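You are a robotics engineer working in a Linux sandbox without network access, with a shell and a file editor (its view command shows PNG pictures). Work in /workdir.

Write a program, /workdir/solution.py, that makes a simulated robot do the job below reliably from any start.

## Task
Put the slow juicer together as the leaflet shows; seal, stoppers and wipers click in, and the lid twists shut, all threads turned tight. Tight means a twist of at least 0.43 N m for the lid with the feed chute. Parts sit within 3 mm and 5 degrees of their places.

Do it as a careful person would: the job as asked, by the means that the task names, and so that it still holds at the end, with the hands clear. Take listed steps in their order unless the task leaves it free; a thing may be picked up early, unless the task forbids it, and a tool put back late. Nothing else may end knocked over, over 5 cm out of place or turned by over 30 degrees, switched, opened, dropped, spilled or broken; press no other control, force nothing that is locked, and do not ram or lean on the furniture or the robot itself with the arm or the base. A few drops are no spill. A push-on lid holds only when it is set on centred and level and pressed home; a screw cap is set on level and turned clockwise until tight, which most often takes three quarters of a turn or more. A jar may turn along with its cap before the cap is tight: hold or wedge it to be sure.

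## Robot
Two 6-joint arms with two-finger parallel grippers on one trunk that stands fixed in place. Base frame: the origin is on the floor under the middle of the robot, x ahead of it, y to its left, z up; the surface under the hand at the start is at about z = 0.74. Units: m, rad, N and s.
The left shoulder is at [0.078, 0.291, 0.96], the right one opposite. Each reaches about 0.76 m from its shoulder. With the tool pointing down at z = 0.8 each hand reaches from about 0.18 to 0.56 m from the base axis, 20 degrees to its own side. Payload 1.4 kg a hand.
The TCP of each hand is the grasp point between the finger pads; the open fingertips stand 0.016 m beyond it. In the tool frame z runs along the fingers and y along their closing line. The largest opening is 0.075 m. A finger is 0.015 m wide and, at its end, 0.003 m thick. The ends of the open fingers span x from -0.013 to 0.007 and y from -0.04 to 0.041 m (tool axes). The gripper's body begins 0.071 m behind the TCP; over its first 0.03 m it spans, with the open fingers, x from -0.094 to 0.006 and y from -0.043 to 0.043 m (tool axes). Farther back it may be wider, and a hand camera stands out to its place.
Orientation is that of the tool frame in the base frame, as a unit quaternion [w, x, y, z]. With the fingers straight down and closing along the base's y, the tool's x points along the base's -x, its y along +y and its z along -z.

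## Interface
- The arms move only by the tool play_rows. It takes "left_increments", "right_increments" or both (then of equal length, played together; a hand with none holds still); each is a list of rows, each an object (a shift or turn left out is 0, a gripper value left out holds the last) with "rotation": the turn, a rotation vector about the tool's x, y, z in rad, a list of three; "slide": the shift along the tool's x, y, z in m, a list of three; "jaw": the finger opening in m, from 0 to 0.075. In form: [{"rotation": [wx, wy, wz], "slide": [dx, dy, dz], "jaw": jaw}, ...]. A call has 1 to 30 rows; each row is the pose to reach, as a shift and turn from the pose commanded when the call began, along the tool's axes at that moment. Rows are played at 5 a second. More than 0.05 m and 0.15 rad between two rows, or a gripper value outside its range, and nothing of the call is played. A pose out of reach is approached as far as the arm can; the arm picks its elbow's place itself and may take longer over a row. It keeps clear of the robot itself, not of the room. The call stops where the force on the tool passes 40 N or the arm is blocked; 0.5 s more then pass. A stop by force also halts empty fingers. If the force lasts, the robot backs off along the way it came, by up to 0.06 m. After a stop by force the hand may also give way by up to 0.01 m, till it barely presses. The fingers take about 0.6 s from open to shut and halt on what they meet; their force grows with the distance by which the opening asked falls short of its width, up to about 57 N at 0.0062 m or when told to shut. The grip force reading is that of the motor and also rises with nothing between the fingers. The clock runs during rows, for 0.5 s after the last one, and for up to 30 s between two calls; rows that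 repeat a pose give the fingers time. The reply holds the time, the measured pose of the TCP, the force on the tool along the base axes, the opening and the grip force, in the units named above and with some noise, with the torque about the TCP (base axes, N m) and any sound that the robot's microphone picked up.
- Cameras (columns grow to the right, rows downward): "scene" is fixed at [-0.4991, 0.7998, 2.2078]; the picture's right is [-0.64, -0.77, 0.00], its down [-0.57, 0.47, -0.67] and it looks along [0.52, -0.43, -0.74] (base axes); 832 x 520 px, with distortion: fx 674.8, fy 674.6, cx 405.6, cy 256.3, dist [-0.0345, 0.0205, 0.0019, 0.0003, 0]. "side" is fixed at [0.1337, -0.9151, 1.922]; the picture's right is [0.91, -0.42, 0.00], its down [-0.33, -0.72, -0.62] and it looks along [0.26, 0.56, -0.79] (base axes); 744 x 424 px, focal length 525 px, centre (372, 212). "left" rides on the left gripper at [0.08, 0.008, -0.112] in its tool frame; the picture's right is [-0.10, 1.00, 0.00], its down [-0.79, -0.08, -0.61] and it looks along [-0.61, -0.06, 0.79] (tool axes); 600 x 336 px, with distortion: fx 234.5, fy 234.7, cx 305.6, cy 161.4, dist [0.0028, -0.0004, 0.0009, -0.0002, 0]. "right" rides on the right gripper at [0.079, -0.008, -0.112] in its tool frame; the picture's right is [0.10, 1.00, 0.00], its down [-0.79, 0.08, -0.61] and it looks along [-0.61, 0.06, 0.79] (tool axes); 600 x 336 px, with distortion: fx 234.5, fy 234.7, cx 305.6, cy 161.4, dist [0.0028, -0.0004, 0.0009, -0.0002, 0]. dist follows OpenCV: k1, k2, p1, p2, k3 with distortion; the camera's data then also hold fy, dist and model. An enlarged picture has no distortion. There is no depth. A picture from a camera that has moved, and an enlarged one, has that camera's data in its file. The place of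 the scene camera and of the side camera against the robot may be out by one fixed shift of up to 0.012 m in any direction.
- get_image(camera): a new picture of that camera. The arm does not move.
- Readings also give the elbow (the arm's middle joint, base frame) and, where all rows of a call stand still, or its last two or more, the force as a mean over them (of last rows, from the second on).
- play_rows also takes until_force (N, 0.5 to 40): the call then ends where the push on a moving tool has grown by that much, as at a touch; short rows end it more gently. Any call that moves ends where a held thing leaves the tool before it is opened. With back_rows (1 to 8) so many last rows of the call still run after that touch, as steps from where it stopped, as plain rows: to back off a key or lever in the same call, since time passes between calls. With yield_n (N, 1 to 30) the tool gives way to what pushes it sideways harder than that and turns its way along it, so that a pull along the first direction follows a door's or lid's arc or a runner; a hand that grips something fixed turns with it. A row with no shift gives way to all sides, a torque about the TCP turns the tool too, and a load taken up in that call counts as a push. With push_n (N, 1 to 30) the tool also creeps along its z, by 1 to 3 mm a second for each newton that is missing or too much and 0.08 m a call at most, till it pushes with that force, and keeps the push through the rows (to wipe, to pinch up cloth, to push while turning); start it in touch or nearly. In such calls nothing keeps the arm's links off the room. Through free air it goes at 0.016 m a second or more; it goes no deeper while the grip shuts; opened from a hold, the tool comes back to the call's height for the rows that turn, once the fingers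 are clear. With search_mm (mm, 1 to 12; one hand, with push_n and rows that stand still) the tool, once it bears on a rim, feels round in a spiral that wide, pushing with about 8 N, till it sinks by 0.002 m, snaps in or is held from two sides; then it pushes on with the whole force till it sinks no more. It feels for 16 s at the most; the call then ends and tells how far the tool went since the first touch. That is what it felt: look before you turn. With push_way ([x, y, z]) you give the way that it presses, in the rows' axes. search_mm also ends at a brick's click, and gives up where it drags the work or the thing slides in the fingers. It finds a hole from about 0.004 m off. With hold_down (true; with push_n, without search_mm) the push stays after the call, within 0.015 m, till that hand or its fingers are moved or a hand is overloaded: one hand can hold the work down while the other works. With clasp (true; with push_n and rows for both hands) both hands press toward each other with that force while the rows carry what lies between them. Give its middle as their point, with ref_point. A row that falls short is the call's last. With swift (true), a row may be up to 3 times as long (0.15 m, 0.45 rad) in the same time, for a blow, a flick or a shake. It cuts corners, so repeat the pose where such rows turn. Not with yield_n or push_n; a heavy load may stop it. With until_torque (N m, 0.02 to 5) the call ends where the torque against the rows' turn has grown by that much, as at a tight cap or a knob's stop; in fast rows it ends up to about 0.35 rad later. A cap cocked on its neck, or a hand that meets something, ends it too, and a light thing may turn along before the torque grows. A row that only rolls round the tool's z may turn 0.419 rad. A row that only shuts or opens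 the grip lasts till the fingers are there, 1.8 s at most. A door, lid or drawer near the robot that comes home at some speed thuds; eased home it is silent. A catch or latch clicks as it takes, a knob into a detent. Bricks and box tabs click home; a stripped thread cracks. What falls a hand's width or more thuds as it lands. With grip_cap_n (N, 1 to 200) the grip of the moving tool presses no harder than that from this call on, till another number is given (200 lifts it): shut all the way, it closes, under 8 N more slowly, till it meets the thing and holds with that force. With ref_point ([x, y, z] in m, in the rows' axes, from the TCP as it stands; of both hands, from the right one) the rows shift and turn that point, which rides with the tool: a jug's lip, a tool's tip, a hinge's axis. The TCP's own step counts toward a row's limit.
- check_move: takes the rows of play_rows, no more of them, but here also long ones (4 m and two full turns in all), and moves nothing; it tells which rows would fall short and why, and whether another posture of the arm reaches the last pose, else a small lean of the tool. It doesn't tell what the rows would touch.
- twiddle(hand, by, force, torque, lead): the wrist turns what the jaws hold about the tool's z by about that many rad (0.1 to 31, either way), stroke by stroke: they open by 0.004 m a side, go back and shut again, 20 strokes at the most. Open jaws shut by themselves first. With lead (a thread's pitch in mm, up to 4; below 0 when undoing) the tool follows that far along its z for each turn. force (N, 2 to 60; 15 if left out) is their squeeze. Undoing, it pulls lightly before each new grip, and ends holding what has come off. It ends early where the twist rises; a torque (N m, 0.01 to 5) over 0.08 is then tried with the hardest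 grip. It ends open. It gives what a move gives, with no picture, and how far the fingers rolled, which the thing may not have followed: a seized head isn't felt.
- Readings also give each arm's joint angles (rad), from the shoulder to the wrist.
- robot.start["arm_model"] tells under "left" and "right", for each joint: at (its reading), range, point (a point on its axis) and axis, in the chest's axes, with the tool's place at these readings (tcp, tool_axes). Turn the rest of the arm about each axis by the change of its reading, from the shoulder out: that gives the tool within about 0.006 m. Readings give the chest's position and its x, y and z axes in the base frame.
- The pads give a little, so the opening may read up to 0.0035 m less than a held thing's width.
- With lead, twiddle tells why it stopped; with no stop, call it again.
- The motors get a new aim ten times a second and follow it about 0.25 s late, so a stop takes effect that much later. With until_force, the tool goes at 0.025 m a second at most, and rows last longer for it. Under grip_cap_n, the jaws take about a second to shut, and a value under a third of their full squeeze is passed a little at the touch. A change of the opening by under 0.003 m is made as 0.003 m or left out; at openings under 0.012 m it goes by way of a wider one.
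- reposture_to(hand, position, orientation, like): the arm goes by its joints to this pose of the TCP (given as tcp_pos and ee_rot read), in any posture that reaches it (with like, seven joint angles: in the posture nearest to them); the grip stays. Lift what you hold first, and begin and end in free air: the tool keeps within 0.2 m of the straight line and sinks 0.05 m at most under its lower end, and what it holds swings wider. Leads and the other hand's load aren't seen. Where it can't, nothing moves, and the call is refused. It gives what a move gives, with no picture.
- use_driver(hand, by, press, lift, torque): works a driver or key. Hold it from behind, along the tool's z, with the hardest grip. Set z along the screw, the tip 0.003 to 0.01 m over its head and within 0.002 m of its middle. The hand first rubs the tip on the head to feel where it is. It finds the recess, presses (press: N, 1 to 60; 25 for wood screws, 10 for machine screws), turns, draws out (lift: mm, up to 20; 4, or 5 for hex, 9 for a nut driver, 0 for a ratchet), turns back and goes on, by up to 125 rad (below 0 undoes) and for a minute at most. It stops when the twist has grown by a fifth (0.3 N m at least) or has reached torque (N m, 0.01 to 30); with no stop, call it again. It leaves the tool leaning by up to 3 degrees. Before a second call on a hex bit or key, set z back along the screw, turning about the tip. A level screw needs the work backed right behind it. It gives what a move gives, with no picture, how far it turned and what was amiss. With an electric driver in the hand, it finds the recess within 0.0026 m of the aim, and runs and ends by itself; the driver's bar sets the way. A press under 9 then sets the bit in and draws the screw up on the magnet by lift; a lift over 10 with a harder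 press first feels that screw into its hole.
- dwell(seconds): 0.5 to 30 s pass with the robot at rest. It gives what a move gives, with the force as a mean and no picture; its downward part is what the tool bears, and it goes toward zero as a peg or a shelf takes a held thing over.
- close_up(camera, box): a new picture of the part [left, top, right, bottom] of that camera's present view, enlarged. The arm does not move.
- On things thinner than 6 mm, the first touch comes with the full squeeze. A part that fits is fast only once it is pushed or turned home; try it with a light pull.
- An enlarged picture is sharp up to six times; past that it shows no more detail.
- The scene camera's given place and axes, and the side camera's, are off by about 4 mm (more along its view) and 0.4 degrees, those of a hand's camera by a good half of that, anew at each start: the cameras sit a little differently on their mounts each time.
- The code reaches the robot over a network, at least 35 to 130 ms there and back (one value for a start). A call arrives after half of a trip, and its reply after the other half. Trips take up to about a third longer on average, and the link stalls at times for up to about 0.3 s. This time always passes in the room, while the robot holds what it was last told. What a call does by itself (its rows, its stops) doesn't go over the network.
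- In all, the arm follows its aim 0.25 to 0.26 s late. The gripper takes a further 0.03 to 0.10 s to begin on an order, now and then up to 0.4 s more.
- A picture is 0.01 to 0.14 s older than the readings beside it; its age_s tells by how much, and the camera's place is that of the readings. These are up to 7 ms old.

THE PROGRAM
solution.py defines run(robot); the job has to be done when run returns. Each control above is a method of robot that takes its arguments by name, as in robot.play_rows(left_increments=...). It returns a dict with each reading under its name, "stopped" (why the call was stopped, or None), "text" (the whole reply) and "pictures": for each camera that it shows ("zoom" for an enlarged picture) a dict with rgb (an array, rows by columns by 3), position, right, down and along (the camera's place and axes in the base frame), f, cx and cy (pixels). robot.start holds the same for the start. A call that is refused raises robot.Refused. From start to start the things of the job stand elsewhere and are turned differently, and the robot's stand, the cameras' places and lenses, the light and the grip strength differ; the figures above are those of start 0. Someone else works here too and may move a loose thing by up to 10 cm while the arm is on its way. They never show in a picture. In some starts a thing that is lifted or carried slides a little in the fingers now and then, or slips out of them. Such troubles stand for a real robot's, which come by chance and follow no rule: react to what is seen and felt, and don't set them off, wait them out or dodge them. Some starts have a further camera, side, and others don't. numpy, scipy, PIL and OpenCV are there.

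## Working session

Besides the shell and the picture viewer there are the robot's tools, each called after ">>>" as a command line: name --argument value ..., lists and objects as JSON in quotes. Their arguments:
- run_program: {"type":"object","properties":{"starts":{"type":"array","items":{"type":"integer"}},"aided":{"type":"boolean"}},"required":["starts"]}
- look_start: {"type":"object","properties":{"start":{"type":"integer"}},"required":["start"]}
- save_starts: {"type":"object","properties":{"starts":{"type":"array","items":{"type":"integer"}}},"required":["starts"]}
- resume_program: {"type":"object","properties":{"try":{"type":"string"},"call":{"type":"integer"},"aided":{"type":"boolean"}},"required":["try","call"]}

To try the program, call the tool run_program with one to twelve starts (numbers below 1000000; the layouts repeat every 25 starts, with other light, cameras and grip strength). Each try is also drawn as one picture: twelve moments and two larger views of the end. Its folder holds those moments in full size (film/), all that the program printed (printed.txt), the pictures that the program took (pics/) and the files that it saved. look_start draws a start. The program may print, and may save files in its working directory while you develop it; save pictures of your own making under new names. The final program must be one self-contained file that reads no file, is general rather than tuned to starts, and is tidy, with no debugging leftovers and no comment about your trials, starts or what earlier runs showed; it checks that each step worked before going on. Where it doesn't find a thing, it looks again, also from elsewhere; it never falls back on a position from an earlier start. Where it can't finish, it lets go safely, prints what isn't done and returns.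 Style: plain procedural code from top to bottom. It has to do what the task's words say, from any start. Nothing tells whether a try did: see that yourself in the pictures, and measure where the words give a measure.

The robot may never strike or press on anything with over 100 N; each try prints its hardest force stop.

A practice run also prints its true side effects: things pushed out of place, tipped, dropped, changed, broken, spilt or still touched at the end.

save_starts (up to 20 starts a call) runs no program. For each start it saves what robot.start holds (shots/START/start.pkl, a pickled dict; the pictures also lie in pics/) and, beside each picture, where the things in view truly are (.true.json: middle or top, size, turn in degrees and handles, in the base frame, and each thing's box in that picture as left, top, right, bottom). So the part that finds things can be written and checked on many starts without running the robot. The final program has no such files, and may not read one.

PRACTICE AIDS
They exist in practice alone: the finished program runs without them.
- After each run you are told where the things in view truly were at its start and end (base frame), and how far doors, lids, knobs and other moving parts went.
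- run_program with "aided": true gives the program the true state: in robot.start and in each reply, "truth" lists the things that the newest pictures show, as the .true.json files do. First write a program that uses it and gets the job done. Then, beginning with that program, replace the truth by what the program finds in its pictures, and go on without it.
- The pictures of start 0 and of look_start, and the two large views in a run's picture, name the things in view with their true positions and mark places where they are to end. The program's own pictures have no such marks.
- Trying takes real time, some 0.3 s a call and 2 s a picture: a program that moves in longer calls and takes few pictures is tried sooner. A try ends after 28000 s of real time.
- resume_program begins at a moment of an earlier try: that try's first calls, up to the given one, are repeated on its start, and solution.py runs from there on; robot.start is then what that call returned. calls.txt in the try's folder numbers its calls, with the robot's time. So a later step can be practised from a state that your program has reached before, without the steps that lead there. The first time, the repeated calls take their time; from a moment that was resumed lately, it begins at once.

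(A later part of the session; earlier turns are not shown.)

>>> resume_program --try "040_start81" --call 338 --aided true

```text
start 81: the program ran to its end; ended at 823 s after 347 calls; force stops 0; side effects: juicer brush on the floor; juicer cup was dropped, not set down; juicer auger was dropped, not set down; juicer jug was dropped, not set down; juicer lid was dropped, not set down; picture: runs/041_start81/film.png
truly, at the start (base frame, m): juicer motor base middle [0.566, -0.034, 0.827], turned 9.0 degrees; juice beaker middle [0.569, -0.277, 0.795], turned -101.0 degrees; foam sieve middle [0.442, -0.423, 0.762], turned -83.0 degrees; pulp cup middle [0.545, -0.396, 0.8], turned -83.0 degrees; cleaning brush middle [0.366, -0.344, 0.765], turned 7.0 degrees; juicing drum middle [0.693, 0.296, 0.786], turned -92.0 degrees; wiper frame middle [0.503, 0.426, 0.77], turned -28.0 degrees; steel strainer middle [0.495, 0.237, 0.777], turned -87.0 degrees; auger middle [0.504, -0.531, 0.773], turned 33.0 degrees; feed funnel middle [0.735, -0.447, 0.766], turned 138.0 degrees; food pusher middle [0.388, -0.554, 0.797], turned -91.0 degrees; shaft seal middle [0.308, 0.337, 0.757], turned 138.0 degrees; juice stopper middle [0.433, 0.16, 0.761], turned -177.0 degrees; pulp stopper middle [0.578, 0.221, 0.761], turned -132.0 degrees; silicone wiper middle [0.355, 0.252, 0.775], turned -89.0 degrees; silicone wiper middle [0.356, 0.197, 0.775], turned -89.0 degrees
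truly, at the end (base frame, m): juicer motor base middle [0.388, -0.05, 0.827], turned -88.0 degrees; juice beaker middle [0.388, -0.178, 0.797], turned -60.0 degrees; foam sieve middle [0.399, -0.179, 0.853], turned -59.0 degrees; pulp cup middle [0.439, -0.284, 0.786], turned -84.0 degrees; cleaning brush middle [0.304, -0.367, 0.006], turned 113.0 degrees; juicing drum middle [0.63, 0.129, 0.784], turned -105.0 degrees; wiper frame middle [0.509, 0.377, 0.77], turned -35.0 degrees; steel strainer middle [0.458, 0.261, 0.777], turned -95.0 degrees; auger middle [0.474, -0.181, 0.772], turned 0.0 degrees; feed funnel middle [0.705, -0.446, 0.766], turned 136.0 degrees; food pusher middle [0.397, -0.561, 0.797], turned -91.0 degrees; shaft seal middle [0.427, 0.185, 0.76], turned -59.0 degrees; juice stopper middle [0.419, 0.145, 0.753], turned 159.0 degrees; pulp stopper middle [0.49, 0.128, 0.754], turned -163.0 degrees; silicone wiper middle [0.376, 0.186, 0.75], turned 103.0 degrees; silicone wiper middle [0.33, 0.177, 0.754], turned -81.0 degrees
brush from [ 0.35 -0.23  0.79] -> [(array([ 0.36, -0.24,  0.75]), 90)]
cup from [ 0.44 -0.22  0.98] -> [(array([ 0.45, -0.35,  0.79]), 90)]
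beaker from [ 0.33 -0.12  0.89] -> [(array([ 0.39, -0.18,  0.8 ]), 0)]
sieve from [ 0.36 -0.13  0.95] -> [(array([ 0.4 , -0.18,  0.85]), 37)]
drum from [0.53 0.14 0.94] -> [(array([0.62, 0.14, 0.78]), 4)]
seal from [0.4  0.19 0.92] -> [(array([0.43, 0.18, 0.76]), 180)]
juice stopper the juice stopper is not where it was
pulp stopper from [0.47 0.09 0.94] -> [(array([0.49, 0.13, 0.75]), 66)]
frame from [0.52 0.3  0.89] -> [(array([0.51, 0.38, 0.77]), 0)]
wiper 1 from [0.4  0.15 0.92] -> [(array([0.38, 0.19, 0.75]), 90), (array([0.36, 0.2 , 0.78]), 0)]
wiper 2 from [0.39 0.13 0.9 ] -> [(array([0.38, 0.19, 0.75]), 90), (array([0.33, 0.18, 0.75]), 90)]
strainer the strainer is not where it was
auger from [ 0.42 -0.1   0.99] -> [(array([ 0.48, -0.17,  0.77]), 12)]
lid from [ 0.5  -0.06  0.98] -> []
funnel the fingers did not get hold of the funnel
pusher from [ 0.4  -0.56  0.97] -> [(array([ 0.4 , -0.56,  0.8 ]), 0)]
```

>>> resume_program --try "040_start83" --call 221 --aided true

```text
start 83: the program ran to its end; ended at 784 s after 365 calls; force stops 0; side effects: none; picture: runs/042_start83/film.png
truly, at the start (base frame, m): juicer motor base middle [0.435, 0.008, 0.827], turned -180.0 degrees; juice beaker middle [0.348, -0.229, 0.795], turned -92.0 degrees; foam sieve middle [0.316, -0.367, 0.762], turned -92.0 degrees; pulp cup middle [0.413, -0.369, 0.8], turned 179.0 degrees; cleaning brush middle [0.252, -0.278, 0.765], turned -2.0 degrees; juicing drum middle [0.614, 0.254, 0.786], turned -96.0 degrees; wiper frame middle [0.38, 0.455, 0.77], turned -90.0 degrees; steel strainer middle [0.339, 0.282, 0.777], turned 9.0 degrees; auger middle [0.437, -0.462, 0.773], turned -92.0 degrees; feed funnel middle [0.579, -0.429, 0.766],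 turned -124.0 degrees; food pusher middle [0.343, -0.575, 0.762], turned 21.0 degrees; shaft seal middle [0.262, 0.544, 0.758], turned -160.0 degrees; juice stopper middle [0.242, 0.428, 0.761], turned 127.0 degrees; pulp stopper middle [0.426, 0.364, 0.761], turned -89.0 degrees; silicone wiper middle [0.257, 0.31, 0.775], turned -90.0 degrees; silicone wiper middle [0.257, 0.255, 0.775], turned -90.0 degrees
truly, at the end (base frame, m): juicer motor base middle [0.323, 0.014, 0.827], turned -88.0 degrees; juice beaker middle [0.383, -0.188, 0.795], turned -68.0 degrees; foam sieve middle [0.361, -0.296, 0.762], turned -98.0 degrees; pulp cup middle [0.32, -0.396, 0.786], turned -13.0 degrees; cleaning brush middle [0.262, -0.26, 0.766], turned 54.0 degrees; juicing drum middle [0.512, 0.147, 0.78], turned -134.0 degrees; wiper frame middle [0.436, 0.337, 0.77], turned -142.0 degrees; steel strainer middle [0.395, 0.2, 0.778], turned -26.0 degrees; auger middle [0.47, -0.225, 0.773], turned -54.0 degrees; feed funnel middle [0.543, -0.242, 0.78], turned -29.0 degrees; food pusher middle [0.499, -0.299, 0.77], turned -106.0 degrees; shaft seal middle [0.37, 0.439, 0.766], turned 164.0 degrees; juice stopper middle [0.464, 0.215, 0.759], turned 141.0 degrees; pulp stopper middle [0.448, 0.254, 0.761], turned -108.0 degrees; silicone wiper middle [0.406, 0.199, 0.756], turned 127.0 degrees; silicone wiper middle [0.296, 0.197, 0.746], turned -81.0 degrees
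brush from [ 0.28 -0.26  0.87] -> [(array([ 0.26, -0.26,  0.77]), 96)]
cup from [ 0.42 -0.32  0.92] -> [(array([ 0.38, -0.41,  0.79]), 90)]
beaker from [ 0.39 -0.17  0.84] -> [(array([ 0.38, -0.19,  0.8 ]), 12)]
sieve from [ 0.36 -0.24  0.85] -> [(array([ 0.36, -0.3 ,  0.76]), 0)]
drum from [0.49 0.08 0.96] -> [(array([0.51, 0.15, 0.78]), 2)]
seal from [0.39 0.42 0.86] -> [(array([0.37, 0.44, 0.77]), 72)]
juice stopper from [0.4  0.12 0.97] -> [(array([0.46, 0.21, 0.76]), 71)]
pulp stopper from [0.44 0.18 0.92] -> [(array([0.45, 0.26, 0.76]), 0)]
frame from [0.45 0.24 0.91] -> [(array([0.44, 0.34, 0.77]), 0)]
wiper 1 from [0.36 0.18 0.99] -> [(array([0.33, 0.25, 0.78]), 21), (array([0.26, 0.26, 0.78]), 0)]
wiper 2 from [0.36 0.13 0.94] -> [(array([0.33, 0.25, 0.78]), 21), (array([0.3 , 0.2 , 0.75]), 90)]
strainer from [0.4  0.15 0.96] -> [(array([0.4 , 0.2 , 0.78]), 2)]
auger from [ 0.45 -0.16  0.96] -> [(array([ 0.47, -0.23,  0.77]), 0)]
lid from [ 0.52 -0.1   0.94] -> []
funnel from [ 0.54 -0.14  0.93] -> [(array([ 0.55, -0.25,  0.78]), 62)]
pusher from [ 0.46 -0.33  0.93] -> [(array([ 0.5 , -0.3 ,  0.77]), 85)]
```

```bash
cd /workdir && ls && wc -l src/* && cat build.sh
```

```text
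__pycache__
bs.sh
build.sh
ck
dev
lg.sh
lg2.sh
mk.sh
mont.py
old
ov.py
pics
runs
shots
solution.py
src
start0
tf.sh
tl.sh
tools_truth.py
tours
v
    99 src/00_head.py
   163 src/10_solids.py
    82 src/20_parts.py
    99 src/25_robot.py
   175 src/30_state.py
   225 src/35_fit.py
   356 src/40_plan.py
   204 src/45_move.py
   172 src/50_look.py
   313 src/55_find.py
   172 src/60_hold.py
   156 src/65_base.py
   170 src/70_seat.py
    87 src/75_press.py
    66 src/80_twist.py
    80 src/90_run.py
  2619 total
#!/bin/sh
cd /workdir
if [ -n "$1" ]; then cat src/*.py dev/harness.py dev/$1.py > solution.py; else cat src/*.py > solution.py; fi
python3 -m py_compile solution.py
```

```bash
cd /workdir && cat src/00_head.py src/10_solids.py src/20_parts.py
```

```text
"""Put the slow juicer together as its leaflet shows.

Every part has a small solid model. Its pose is found by fitting the model's edges to enlarged
pictures, and is measured again before each grip, in the grip, and after each step.
"""
import itertools
from operator import itemgetter

import cv2
import numpy as np
from scipy.spatial import ConvexHull
from scipy.spatial.transform import Rotation

MM = 1e-3
DEG = np.pi / 180
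X, Y, Z = np.eye(3)
TABLE = 0.74
MAT = 0.7477
first = itemgetter(0)


# ---------------------------------------------------------------- poses

def turn(vector):
    return cv2.Rodrigues(np.asarray(vector, float))[0]


def turn_of(matrix):
    return Rotation.from_matrix(matrix[:3, :3]).as_rotvec()


def pose(rotation=None, position=None):
    m = np.eye(4)
    if rotation is not None:
        m[:3, :3] = rotation
    if position is not None:
        m[:3, 3] = position
    return m


def inverse(m):
    return pose(m[:3, :3].T, -m[:3, :3].T @ m[:3, 3])


def apply(m, points):
    return np.asarray(points) @ m[:3, :3].T + m[:3, 3]


def carried(poses, points):
    """Where each of a stack of poses takes the points."""
    return np.asarray(points) @ poses[..., :3, :3].swapaxes(-1, -2) + poses[..., None, :3, 3]


def shifted(m, shift):
    return pose(m[:3, :3], m[:3, 3] + shift)


def turned(m, vector, pivot):
    r = turn(vector)
    return pose(r @ m[:3, :3], pivot + r @ (m[:3, 3] - pivot))


def norm(v):
    return np.linalg.norm(v, axis=-1)


def unit(v):
    return v / (norm(v)[..., None] + 1e-12)


def wrap(angle, period=2 * np.pi):
    return (angle + period / 2) % period - period / 2


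def heading(v):
    return np.arctan2(v[1], v[0])


def flat(angle):
    return np.array([np.cos(angle), np.sin(angle), 0.0])


def angle_between(a, b):
    return np.arctan2(norm(np.cross(a, b)), a @ b)


def swing(a, b):
    """The shortest turn, as a vector, that brings direction a to direction b."""
    return unit(np.cross(a, b)) * angle_between(a, b)


def between(a, b, share):
    return pose(turn(share * turn_of(b[:3, :3] @ a[:3, :3].T)) @ a[:3, :3],
                a[:3, 3] + share * (b[:3, 3] - a[:3, 3]))


def standing(position, yaw=0.0):
    return pose(turn(yaw * Z), position)


# ---------------------------------------------------------------- solid models (sizes in mm)

def lathe(*corners, at=(0, 0)):
    """A solid of revolution. Corners are (radius, height, mark), up the outside and down the inside.

    Mark 1: the corner shows as a line; 0: only where it is the outline; -1: never.
    """
    c = np.array(corners, float)
    return {'rz': c[:, :2] * MM, 'mark': c[:, 2], 'at': np.array([*at, 0.0]) * MM}


def convex(corners, mark=0):
    """The convex solid round some corners, with its faces' planes and its edges."""
    corners = np.array(list(corners), float) * MM
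    hull = ConvexHull(corners)
    planes = hull.equations
    edges = [(*corners[np.delete(hull.simplices[i], k)], planes[i, :3], planes[j, :3])
             for (i, k), j in np.ndenumerate(hull.neighbors) if i < j and planes[i, :3] @ planes[j, :3] < 0.97]
    edges = [edge for edge in edges if norm(edge[0] - edge[1]) > 2.9 * MM]
    return {'planes': np.unique(planes.round(7), axis=0), 'edges': edges, 'faces': corners[hull.simplices],
            'mark': mark}


def block(x, y, z, mark=0):
    return convex(itertools.product(x, y, z), mark)


def ring_points(solid, radius, height, angles):
    radial = np.stack([np.cos(angles), np.sin(angles), 0 * angles], 1)
    return solid['at'] + radial * np.reshape(radius, (-1, 1)) + np.reshape(height, (-1, 1)) * Z, radial


def face_normals(solid):
    step = np.roll(solid['rz'], -1, 0) - solid['rz']
    return unit(np.stack([step[:, 1], -step[:, 0]], 1))


def creases(solid, spacing):
    """Points on a solid's corners: place, direction, the two faces' normals and the mark."""
    out = []
    if 'rz' in solid:
        normals = face_normals(solid)
        for k, (radius, height) in enumerate(solid['rz']):
            if radius > 0 and solid['mark'][k] >= 0:
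                count = max(20, int(2 * np.pi * radius / spacing))
                points, radial = ring_points(solid, radius, np.full(count, height),
                                             np.arange(count) * 2 * np.pi / count)
                faces = [radial * n[0] + Z * n[1] for n in (normals[k - 1], normals[k])]
                out.append(np.c_[points, np.cross(Z, radial), faces[0], faces[1], np.full(count, solid['mark'][k])])
    elif solid['mark'] >= 0:
        for a, b, one, other in solid['edges']:
            count = max(2, int(norm(b - a) / spacing))
            points = a + (np.arange(count)[:, None] + 0.7) / (count + 0.4) * (b - a)
            out.append(np.c_[points, np.tile([*unit(b - a), *one, *other, solid['mark']], (count, 1))])
    return out


def model(solids, spacing, clear=0):
    """A part made of solids. Clear is 1 if other things show through it, and 2 if its own far edges do, too."""
    part = dict(solids=solids, spacing=spacing * MM, clear=clear)
    part['creases'] = np.vstack([c for s in solids for c in creases(s, part['spacing'])])
    part['skin'] = np.vstack([skin(s, max(part['spacing'] * 2, 4 * MM)) for s in solids])
    low, high = part['skin'].min(0), part['skin'].max(0)
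    part['middle'] = np.array([0, 0, (low[2] + high[2]) / 2])
    part['radius'] = norm(part['skin'] - part['middle']).max()
    part['box'] = (high + low) / 2, (high - low) / 2
    return part


def skin(solid, spacing):
    """Points spread over a solid's surface."""
    out = []
    if 'rz' not in solid:
        for face in solid['faces']:
            count = int(norm(face - np.roll(face, 1, 0)).max() / spacing * 1.5) + 1
            out += [np.array([i, j, count - i - j]) @ face / count
                    for i in range(count + 1) for j in range(count + 1 - i)]
        points = np.vstack([solid['faces'].reshape(-1, 3), out])
        return points[np.unique((points / spacing).round(), axis=0, return_index=True)[1]]
    for a, b in zip(solid['rz'], np.roll(solid['rz'], -1, 0)):
        for radius, height in np.linspace(a, b, int(norm(b - a) / spacing) + 1, endpoint=False):
            count = int(2 * np.pi * radius / spacing) + 1
            out.append(ring_points(solid, radius, np.full(count, height), np.arange(count) * 2 * np.pi / count)[0])
    return np.vstack(out)


def outline(part, eye):
    """The edges that a camera at eye could see: points, their directions and the ways out of the solid."""
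    c = part['creases']
    view = eye - c[:, :3]
    front = [(c[:, k:k + 3] * view).sum(1) > 0 for k in (6, 9)]
    marked = (c[:, 12] > 0) & (front[0] | front[1] | (part['clear'] > 1))
    c = c[(front[0] != front[1]) | marked]
    out = [np.c_[c[:, :6], unit(c[:, 6:9] + c[:, 9:12])]]
    for solid in part['solids']:
        if 'rz' not in solid:
            continue
        e = eye - solid['at']
        for a, b, n in zip(solid['rz'], np.roll(solid['rz'], -1, 0), face_normals(solid)):
            if n[0] < 0.2 or norm(b - a) < 2.5 * MM:
                continue
            cosine = (a[0] + (b[0] - a[0]) * (e[2] - a[1]) / (b[1] - a[1])) / (np.hypot(e[0], e[1]) + 1e-9)
            if abs(cosine) < 0.95:
                count = max(2, int(norm(b - a) / part['spacing']))
                rz = np.tile(a + (np.arange(count)[:, None] + 0.5) / count * (b - a), (2, 1))
                angles = heading(e) + np.repeat([-1, 1], count) * np.arccos(cosine)
                points, radial = ring_points(solid, rz[:, 0], rz[:, 1], angles)
                out.append(np.c_[points, Z * n[0] - radial * n[1], radial * n[0] + Z * n[1]])
    out = np.vstack(out)
    return out[:, :3], out[:, 3:6], out[:, 6:]


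def hides(part, points, eye, margin=0.0):
    """Which of the points the part hides from the eye; flat faces count as standing out by margin."""
    hidden = np.zeros(len(points), bool)
    ray = eye - points
    share = np.clip(((part['middle'] - points) * ray).sum(1) / (ray * ray).sum(1), 0, 1)
    near = np.flatnonzero(norm(points + share[:, None] * ray - part['middle']) < part['radius'] + margin)
    if not len(near):
        return hidden
    d = ray[near] + 1e-12
    for solid in part['solids']:
        if 'rz' not in solid:
            rate = d @ solid['planes'][:, :3].T
            t = (margin - points[near] @ solid['planes'][:, :3].T - solid['planes'][:, 3]) / rate
            hidden[near] |= np.where(rate < 0, t, 0).max(1).clip(0) < np.where(rate > 0, t, 1).min(1).clip(max=1)
            continue
        p = points[near] - solid['at']
        a = solid['rz']
        dr, dz = (np.roll(a, -1, 0) - a).T
        dz = np.where(np.abs(dz) < 1e-6, 1e-6, dz)
        t0, t1 = (a[:, 1] - p[:, 2:]) / d[:, 2:], dz / d[:, 2:]
        dd, pd = (d[:, :2] ** 2).sum(1)[:, None], (p[:, :2] * d[:, :2]).sum(1)[:, None]
        qa = dd * t1 ** 2 - dr ** 2 + 1e-20
        qb = (dd * t0 + pd) * t1 - a[:, 0] * dr
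        qc = (p[:, :2] ** 2).sum(1)[:, None] + (2 * pd + dd * t0) * t0 - a[:, 0] ** 2
        square = qb * qb - qa * qc
        for sign in (-1, 1):
            along = (sign * np.sqrt(np.maximum(square, 0)) - qb) / qa
            t = t0 + along * t1
            hidden[near] |= ((square > 0) & (along >= 0) & (along <= 1) & (t > 0) & (t < 1)).any(1)
    return hidden


def distance(part, points):
    """How far the points lie outside the part (below 0: inside)."""
    best = np.full(len(points), np.inf)
    for solid in part['solids']:
        if 'rz' in solid:
            p = points - solid['at']
            a = solid['rz']
            dr, dz = (np.roll(a, -1, 0) - a).T
            r, z = np.hypot(p[:, 0], p[:, 1])[:, None] - a[:, 0], p[:, 2:] - a[:, 1]
            share = np.clip((r * dr + z * dz) / (dr * dr + dz * dz), 0, 1)
            gap = np.sqrt(((r - share * dr) ** 2 + (z - share * dz) ** 2).min(1))
            crossings = ((z < 0) != (z < dz)) & (r < dr * z / (dz + 1e-12))
            gap[crossings.sum(1) % 2 == 1] *= -1
        else:
            gap = (points @ solid['planes'][:, :3].T + solid['planes'][:, 3]).max(1)
        best = np.minimum(best, gap)
    return best

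# ---------------------------------------------------------------- the juicer's parts

def tube(outer, inner, low, high, marks=(1, 1, 1, 1), at=(0, 0)):
    return lathe(*zip((outer, outer, inner, inner), (low, high, high, low), marks), at=at)


def plug(stem, head, step, height, bore=0):
    return lathe((bore, 0, 0), (stem - 1, 0, 0), (stem, 1, 0), (stem, step, -1), (head, step, 0),
                 (head, height - 1.3, 0), (head - 1.3, height, 0), (bore, height, 1))


def can(height, mark):
    return lathe((0, 0, 0), (37.9, 0, mark), (37.9, height, 1), (35.4, height, 1), (35.4, 3, -1), (0, 3, 0))


def coil(start, end, degrees, wire):
    """A wire wound from one radius and height to another."""
    count = round(degrees / 20) + 1
    rings = [[flat(angle) * (radius + wire * np.cos(a)) + Z * (height + wire * np.sin(a)) for a in np.arange(6) * np.pi / 3]
             for angle, (radius, height) in zip(np.linspace(0, degrees * DEG, count), np.linspace(start, end, count))]
    return [convex(a + b) for a, b in zip(rings, rings[1:])]


def mat(stands):
    """A mat with low stands on it; only these count as hiding other things."""
    board = convex((sx * x, sy * y, z) for x, y in ((200, 146), (191, 155)) for sx in (-1, 1) for sy in (-1, 1)
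                   for z in (0, 7.7))
    blocks = [block((x - 11, x + 11), (y - 7, y + 7), (7, 20), -1) for x, y in stands]
    part = model([board] + blocks, 8)
    return dict(part, stands=dict(part, solids=blocks))


MATS = ('left mat', 'right mat')
STANDS = {'left mat': [(-167, -116), (-167, -61)], 'right mat': [(-171, 118), (-171, 56)]}
RIM = (-1, 1, 1, -1)
WIPER = [block((-2.2, 2.2), (-5.8, 5.8), (0, 54))]
PARTS = {name: mat(STANDS[name]) for name in MATS} | {
    'base': model([
        block((-174.6, 174.6), (-69.7, 69.7), (-0.8, 9)),
        lathe((0, 8, 0), (66.4, 8, -1), (66.4, 10, 1), (62, 139.9, -1), (62, 140, 1), (62, 150, 1),
              (57.6, 150, 1), (57.6, 140, -1), (5.6, 140, -1), (5.6, 172, 0), (4.5, 174, 0), (0, 174, 0)),
        tube(44, 40.6, 8, 12.5, RIM, (128, 0)), tube(44, 40.6, 8, 12.5, RIM, (-128, 0)),
        tube(10.3, 7, 8, 39.7, RIM, (76, -52)),
        block((6.8, 12.7), (66.3, 75.7), (140, 166)), block((-6.8, -12.7), (66.3, 75.7), (140, 166)),
        block((-12.7, 12.7), (66.3, 75.7), (101, 140)),
        convex((12 * np.cos(a), y, 65.3 + 12 * np.sin(a)) for a in np.arange(12) * np.pi / 6 for y in (-67.2, -64)),
    ], 4),
    'brush': model([lathe((0, 0, 0), (4.9, 0, 0), (5.9, 1, 0), (5.9, 88, -1), (0, 88, 0)),
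                    block((-4, 3), (-5.6, 5.6), (88, 124.5)), block((3, 14), (-5, 5), (92, 123), -1)], 2.5),
    'cup': model([can(105, 0)], 3),
    'beaker': model([can(95, 1)], 3, clear=2),
    'sieve': model([lathe((0, 0, 0), (26.5, 0, 0), (33, 19.9, -1), (41, 19.9, 1), (41, 28.8, 1), (30.9, 28.8, 1),
                          (30.9, 19.9, 1), (24.8, 2.8, 1), (0, 2.8, 0))], 3),
    'drum': model([
        lathe((16.9, 0, 1), (57, 0, -1), (57, 10.3, -1), (64, 10.3, 0), (64, 76, 1), (60, 76, 1), (60, 15, 1),
              (16.9, 15, 1)),
        block((-6, 6), (64, 76), (12.3, 49.7)),
        block((64, 119.6), (-12.8, 12.8), (15, 31)), block((-64, -119.6), (-10.4, 10.4), (15, 31)),
        tube(13.2, 10.3, 31, 45.8, RIM, (96, 0)), tube(11, 8, 31, 45.8, RIM, (-96, 0)),
    ], 3.5, clear=1),
    'seal': model([plug(16.4, 21, 14.8, 25, 7)], 2),
    'juice stopper': model([plug(7.5, 12.45, 12, 25.7)], 1.5),
    'pulp stopper': model([plug(9.7, 14.8, 12, 25.7)], 1.5),
    'frame': model([tube(59, 38.9, 0, 5), tube(50.4, 48.3, 40, 45, (0, 0, 0, 0))] + [
        solid for s in (-1, 1) for solid in (
            block((48.6 * s, 58 * s), (-9.5, 9.5), (5, 42.3), 1),
            block((50.6 * s, 55.9 * s), (-6.3, 6.3), (42.3, 42.4)),
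            block((-4.9, 4.9), (48.6 * s, 51.9 * s), (5, 40)))], 3),
    'wiper 1': model(WIPER, 1.5),
    'wiper 2': model(WIPER, 1.5),
    'strainer': model([lathe((37, 0, 0), (47, 50, -1), (47.4, 50, 1), (47.4, 58, 1), (43.4, 58, 1), (43.4, 50, 1),
                             (35.1, 5, 1), (22.1, 5, 0), (22.1, 0, 0))], 3),
    'auger': model([lathe((0, 0, 0), (29.6, 0, 0), (28.8, 26.3, 1), (22.1, 31.9, -1), (7.8, 34.2, 1), (7.8, 47.8, 0),
                          (6, 50, 1), (0, 50, 0)), *coil((28.2, 4.5), (33.5, 30), 670, 2.85)], 2),
    'lid': model([lathe((68, 0, 0), (68, 15.5, 1), (22.4, 15.5, -1), (22.4, 75, 1), (19.3, 75, 1), (19.3, 12, -1),
                        (64.5, 12, -1), (64.5, 0, -1))], 3.5, clear=1),
    'funnel': model([lathe((27.1, 0, 0), (27.1, 14, -1), (46.5, 36, 1), (42.9, 36, 1), (24.5, 15, 1), (18.9, 15, 1),
                           (18.9, 12, 0), (23.3, 12, -1), (23.3, 0, 0))], 3),
    'pusher': model([lathe((0, 0, 0), (16.5, 0, 0), (18, 1.5, 0), (18, 61.8, -1), (23.5, 61.8, 0), (23.5, 65.7, 1),
                           (9, 65.7, -1), (9, 82.3, -1), (10.9, 82.3, 0), (13.9, 85.3, 0), (13.9, 95, 0),
                           (10.9, 98, 0), (0, 98, 0))], 2.5),
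}
```

```bash
cd /workdir && cat src/25_robot.py src/30_state.py
```

```text
# ---------------------------------------------------------------- the robot's arms and hands

HANDS = ('left', 'right')
SIDE = {'left': 1, 'right': -1}
UPPER_ARM = np.array([0, 0, 0.264])
FOREARM = np.array([-0.06, 0, 0.245])
WRIST = np.array([0, 0, 0.0739])
GRIPPER = np.array([0.044, 0, 0.1664])
LOWEST = np.array([-2.5, -1.536, 0.55, -1.536, -1.536, -2.06])
HIGHEST = np.array([2.5, 2.06, 3.054, 1.536, 1.536, 2.06])
AXES = (Z, Y, Y, Y, X, Z)
STRIDES = [pose(None, offset) for offset in (0 * X, 0.02 * X, UPPER_ARM, FOREARM, WRIST, 0 * X)]
SPINS = [np.pad(np.cross(np.eye(3), axis), (0, 1)) for axis in AXES]
WIDEST = 0.075


def finger(side):
    cuts = [(13.8, -5.8, -0.3, 2.7), (-12.9, -30.6, 0.8, 7.3), (-34, -46.4, 1.7, 15.9),
            (-53, -92, 2.5, 23.6), (-68, -92, 2.5, 23.6)]
    part = model([convex((x, side * y, z) for z, back, *faces in pair for x in (back, 6.3) for y in faces)
                  for pair in zip(cuts, cuts[1:])], 2)
    c = part['creases']
    part['creases'] = c[((abs(c[:, 5]) > 0.5) | (c[:, 2] > 0.005)) & (c[:, 2] > -0.052) & (c[:, 0] > -0.04)]
    return part


FINGERS = {1: finger(1), -1: finger(-1)}
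PALM = model([block((-94, 6), (-43, 43), (-90, -66)), block((-92, -14), (-30, 30), (-200, -90))], 4)
LENS = model([convex([(x, y, z) for y in (-22, 22) for x, z in ((70, -119), (89, -104), (104, -124), (85, -139))]),
              block((-14, 85), (-12, 12), (-138, -124))], 4)
LINK = model([block((-40, 40), (-42, 42), (-35, 290))], 15)
KNUCKLE = model([block((-40, 40), (-42, 42), (-15, 87)), block((-95, -40), (-30, 30), (45, 105))], 15)
TRUNK = model([block((-80, 155), (-425, 425), (700, 865))]
              + [lathe((0, 860, 0), (radius, 860, 0), (radius, top, 0), (0, top, 0), at=at)
                 for radius, top, at in ((45, 2200, (-40, 0)), (52, 1000, (60, 300)), (52, 1000, (60, -300)))], 50)


def shoulder(hand):
    return np.array([0.06, 0.3 * SIDE[hand], 0.96])


def links(hand, q):
    """The frames of the arm's six joints, each after its own turn, and of the tool; q may be a stack."""
    frames = [pose(None, shoulder(hand))]
    for stride, spin, angle in zip(STRIDES, SPINS, np.moveaxis(q, -1, 0)[..., None, None]):
        frames.append(frames[-1] @ (stride + np.sin(angle) * spin + (1 - np.cos(angle)) * (spin @ spin)))
    return frames[1:] + [frames[-1] @ pose(None, GRIPPER)]


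def jacobian(hand, q):
    *frames, tool = links(hand, q)
    axes = np.stack([frame[..., :3, :3] @ axis for frame, axis in zip(frames, AXES)], -2)
    levers = np.stack([(tool - frame)[..., :3, 3] for frame in frames], -2)
    return np.concatenate([np.cross(axes, levers), axes], -1).swapaxes(-1, -2)


def joints(hand, tools):
    """The joint angles for a tool pose, or for a stack of them."""
    r = tools[..., :3, :3]
    centre = tools[..., :3, 3] - r @ GRIPPER - shoulder(hand)
    q1 = np.arctan2(centre[..., 1], centre[..., 0])
    c, s = np.cos(q1)[..., None], np.sin(q1)[..., None]
    out, across = c * r[..., 0, :] + s * r[..., 1, :], c * r[..., 1, :] - s * r[..., 0, :]
    pitch = np.arctan2(out[..., 2], r[..., 2, 2]) % (2 * np.pi)
    u = norm(centre[..., :2]) - 0.02 - WRIST[2] * np.sin(pitch)
    v = centre[..., 2] - WRIST[2] * np.cos(pitch)
    a, b = norm(UPPER_ARM), norm(FOREARM)
    cosine = (u * u + v * v - a * a - b * b) / (2 * a * b)
    bend = np.arccos(np.clip(cosine, -1, 1))
    q2 = np.arctan2(u, v) - np.arctan2(b * np.sin(bend), a + b * np.cos(bend))
    q3 = bend + np.arctan2(-FOREARM[0], FOREARM[2])
    return np.stack([q1, q2, q3, pitch - q2 - q3, -np.arcsin(np.clip(across[..., 2], -1, 1)),
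                     np.arctan2(across[..., 0], across[..., 1])], -1)


def slack(q):
    """How far joint angles stay within their limits, and the wrist in front of the shoulder."""
    pitches = np.cumsum(q[..., 1:4], -1)
    ahead = np.sin(pitches) @ [UPPER_ARM[2], FOREARM[2], WRIST[2]] + np.cos(pitches[..., 1]) * FOREARM[0]
    return np.minimum(np.minimum((q - LOWEST) * [1, 1, 0.5, 1, 1, 1], HIGHEST - q).min(-1), 3 * (ahead - 0.03))


def read_pose(reply, hand):
    w, *xyz = reply[hand + '_ee_rot']
    return pose(Rotation.from_quat([*xyz, w]).as_matrix(), reply[hand + '_tcp_pos'])


def camera_pose(picture):
    axes = np.array([picture['right'], picture['down'], picture['along']]).T
    return pose(Rotation.from_matrix(axes).as_matrix(), picture['position'])


def hand_solids(tool, opening):
    return [(PALM, tool)] + [(FINGERS[side], tool @ pose(None, side * opening / 2 * Y)) for side in (1, -1)]


def arm_solids(hand, q):
    frames = links(hand, q)
    return [(LINK, frames[1]), (LINK, frames[2] @ pose(turn(-0.08 * Y), -0.035 * X)), (KNUCKLE, frames[3])]

# ---------------------------------------------------------------- where things are, and how sure that is

PLACE = {}    # name -> pose, in the frame of its parent
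PARENT = {}   # name -> what it rides on; absent for what stands in the room
ARMS = {hand + ' arm': hand for hand in HANDS}
VIEWS = {hand: [f'{hand} view {k}' for k in range(8)] for hand in HANDS}   # where a hand's camera has been
SIZES = dict.fromkeys([*PARTS, 'scene', 'side', *HANDS, 'left camera', 'right camera', *VIEWS['left'], *VIEWS['right']], 6)
SIZES |= dict.fromkeys(ARMS, 11)
SLOT = {name: np.arange(end - size, end) for (name, size), end in zip(SIZES.items(), np.cumsum(list(SIZES.values())))}
DOUBT = np.zeros((sum(SIZES.values()),) * 2)   # the joint covariance of all poses, each along its own axes
OFFSETS = {hand: np.zeros(11) for hand in HANDS}   # errors of the six joints, and of the arm's place and lean
ANGLES = {}


def chain(name):
    return [name] + (chain(PARENT[name]) if name in PARENT else [])


def where(name):
    return where(PARENT[name]) @ PLACE[name] if name in PARENT else PLACE[name]


def put(name, m):
    PLACE[name] = inverse(where(PARENT[name])) @ m if name in PARENT else m


def pivot(name):
    return PARTS[name]['middle'] if name in PARTS else np.zeros(3)


def middle(name):
    return apply(where(name), pivot(name))


def sag(q):
    """How far the arm's weight bends each joint beyond its reading."""
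    pitch, none = q[..., 1:4].sum(-1), 0 * q[..., 0]
    return DEG * np.stack([none, 0.2 * np.sin(q[..., 1]), none, 0.55 * np.sin(pitch),
                           0.47 * np.cos(pitch) * np.sin(q[..., 4]), none], -1)


def footing(hand, offsets):
    return shifted(turned(np.eye(4), [*offsets[9:], 0], shoulder(hand)), offsets[6:9])


def arm_pose(hand, q, error=0.0):
    offsets = OFFSETS[hand] + error
    return footing(hand, offsets) @ links(hand, q + offsets[:6] + sag(q))[-1]


def tool_at(hand, q):
    """Where the hand truly is at these readings."""
    return arm_pose(hand, q) @ PLACE[hand]


def angles_for(hand, tools):
    """The readings at which the hand truly has a pose, or each of a stack of them."""
    q = joints(hand, inverse(footing(hand, OFFSETS[hand])) @ tools @ inverse(PLACE[hand])) - OFFSETS[hand][:6]
    return q - sag(q)


def freedoms(name):
    """How a thing's errors shift and turn it along its own axes."""
    if name not in ARMS:
        return np.eye(6)
    hand = ARMS[name]
    both = np.kron(np.eye(2), PLACE[name][:3, :3].T)
    leans = np.c_[np.cross([X, Y], PLACE[name][:3, 3] - shoulder(hand)), [X, Y]].T
    return both @ np.c_[jacobian(hand, ANGLES[hand] + OFFSETS[hand][:6]), np.eye(6, 3), leans]


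def nudged(name, m, error):
    if name in ARMS:
        return arm_pose(ARMS[name], ANGLES[ARMS[name]], error)
    r = turn(error[3:])
    return m @ pose(r, error[:3] + pivot(name) - r @ pivot(name))


def spread(shift, angle, axes=np.eye(3)):
    """A covariance from a shift in mm and an angle in degrees (one or three each, along the given axes)."""
    both = np.kron(np.eye(2), axes)
    return both @ np.diag(np.r_[np.ones(3) * shift * MM, np.ones(3) * angle * DEG] ** 2) @ both.T


def loosen(name, shift, angle, frame=None):
    """Grow a thing's uncertainty, along the axes of the room or of a frame."""
    axes = where(name)[:3, :3].T @ (np.eye(3) if frame is None else frame[:3, :3])
    DOUBT[np.ix_(SLOT[name], SLOT[name])] += spread(shift, angle, axes)


def forget(name, keep=0.0):
    DOUBT[SLOT[name]] *= keep
    DOUBT[:, SLOT[name]] *= keep


def assume(name, m, shift, angle, frame=None):
    """Take a thing to be at pose m, whatever was known of it."""
    put(name, m)
    forget(name)
    loosen(name, shift, angle, frame)


def lose(name):
    """Give up what is known of a part's place."""
    PARENT.pop(name, None)
    PLACE.pop(name, None)


def slopes_of(nodes, name, base, points, pulls):
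    """How far the errors of the nodes move points of one thing along pulls, as seen from another."""
    columns = []
    for node in nodes:
        axes = where(node)[:3, :3]
        sign = (node in chain(name)) - (base is not None and node in chain(base))
        columns.append(sign * np.c_[pulls @ axes, np.cross(points - middle(node), pulls) @ axes] @ freedoms(node))
    return np.hstack(columns)


def slots(nodes):
    return np.concatenate([SLOT[node] for node in nodes])


def nodes_of(*names):
    return list(dict.fromkeys(node for name in names if name for node in chain(name)))


def attach(name, parent):
    """Let a thing ride on another, or on none, from where it is now."""
    nodes = nodes_of(name, parent)
    m, centre = where(name), middle(name)
    axes = m[:3, :3].T
    moves = slopes_of(nodes, name, parent, np.tile(centre, (3, 1)), axes)
    turns = slopes_of(nodes, name, parent, centre + axes[[1, 2, 0]], axes[[2, 0, 1]]) - moves[[2, 0, 1]]
    change = np.eye(len(DOUBT))
    change[np.ix_(SLOT[name], slots(nodes))] = np.vstack([moves, turns])
    DOUBT[:] = change @ DOUBT @ change.T
    PARENT.pop(name, None)
    if parent:
        PARENT[name] = parent
    put(name, m)


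def doubt_of(name, base, directions, point=None):
    """The covariance of a thing's place along some directions, as seen from another thing."""
    nodes = nodes_of(name, base)
    at = middle(name) if point is None else point
    slopes = slopes_of(nodes, name, base, np.tile(at, (len(directions), 1)), np.array(directions))
    return slopes @ DOUBT[np.ix_(slots(nodes), slots(nodes))] @ slopes.T


def track(hand, q):
    """Follow an arm's reading. What its model leaves unexplained fades as it moves."""
    arm = hand + ' arm'
    old, new = PLACE.get(arm, np.eye(4)), arm_pose(hand, q)
    way = norm(new[:3, 3] - old[:3, 3]) + 0.15 * norm(turn_of(new @ inverse(old)))
    ANGLES[hand], PLACE[arm] = q, new
    keep = np.exp(-way / 0.25)
    PLACE[hand] = between(np.eye(4), PLACE[hand], keep)
    forget(hand, keep)
    fresh = np.sqrt(1 - keep ** 2)
    loosen(hand, 1.0 * fresh, 0.35 * fresh)


def accept(nodes, normal, right):
    """Take over a measurement, given as normal equations: it also corrects all that is tied to the nodes."""
    chosen = slots(nodes)
    gain = DOUBT[:, chosen] @ np.linalg.inv(np.eye(len(chosen)) + normal @ DOUBT[np.ix_(chosen, chosen)])
    errors = gain @ right
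    DOUBT[:] -= gain @ normal @ DOUBT[chosen]
    DOUBT[:] = (DOUBT + DOUBT.T) / 2
    for name in PLACE:
        PLACE[name] = nudged(name, PLACE[name], errors[SLOT[name]])
    for arm, hand in ARMS.items():
        OFFSETS[hand] += errors[SLOT[arm]]
```

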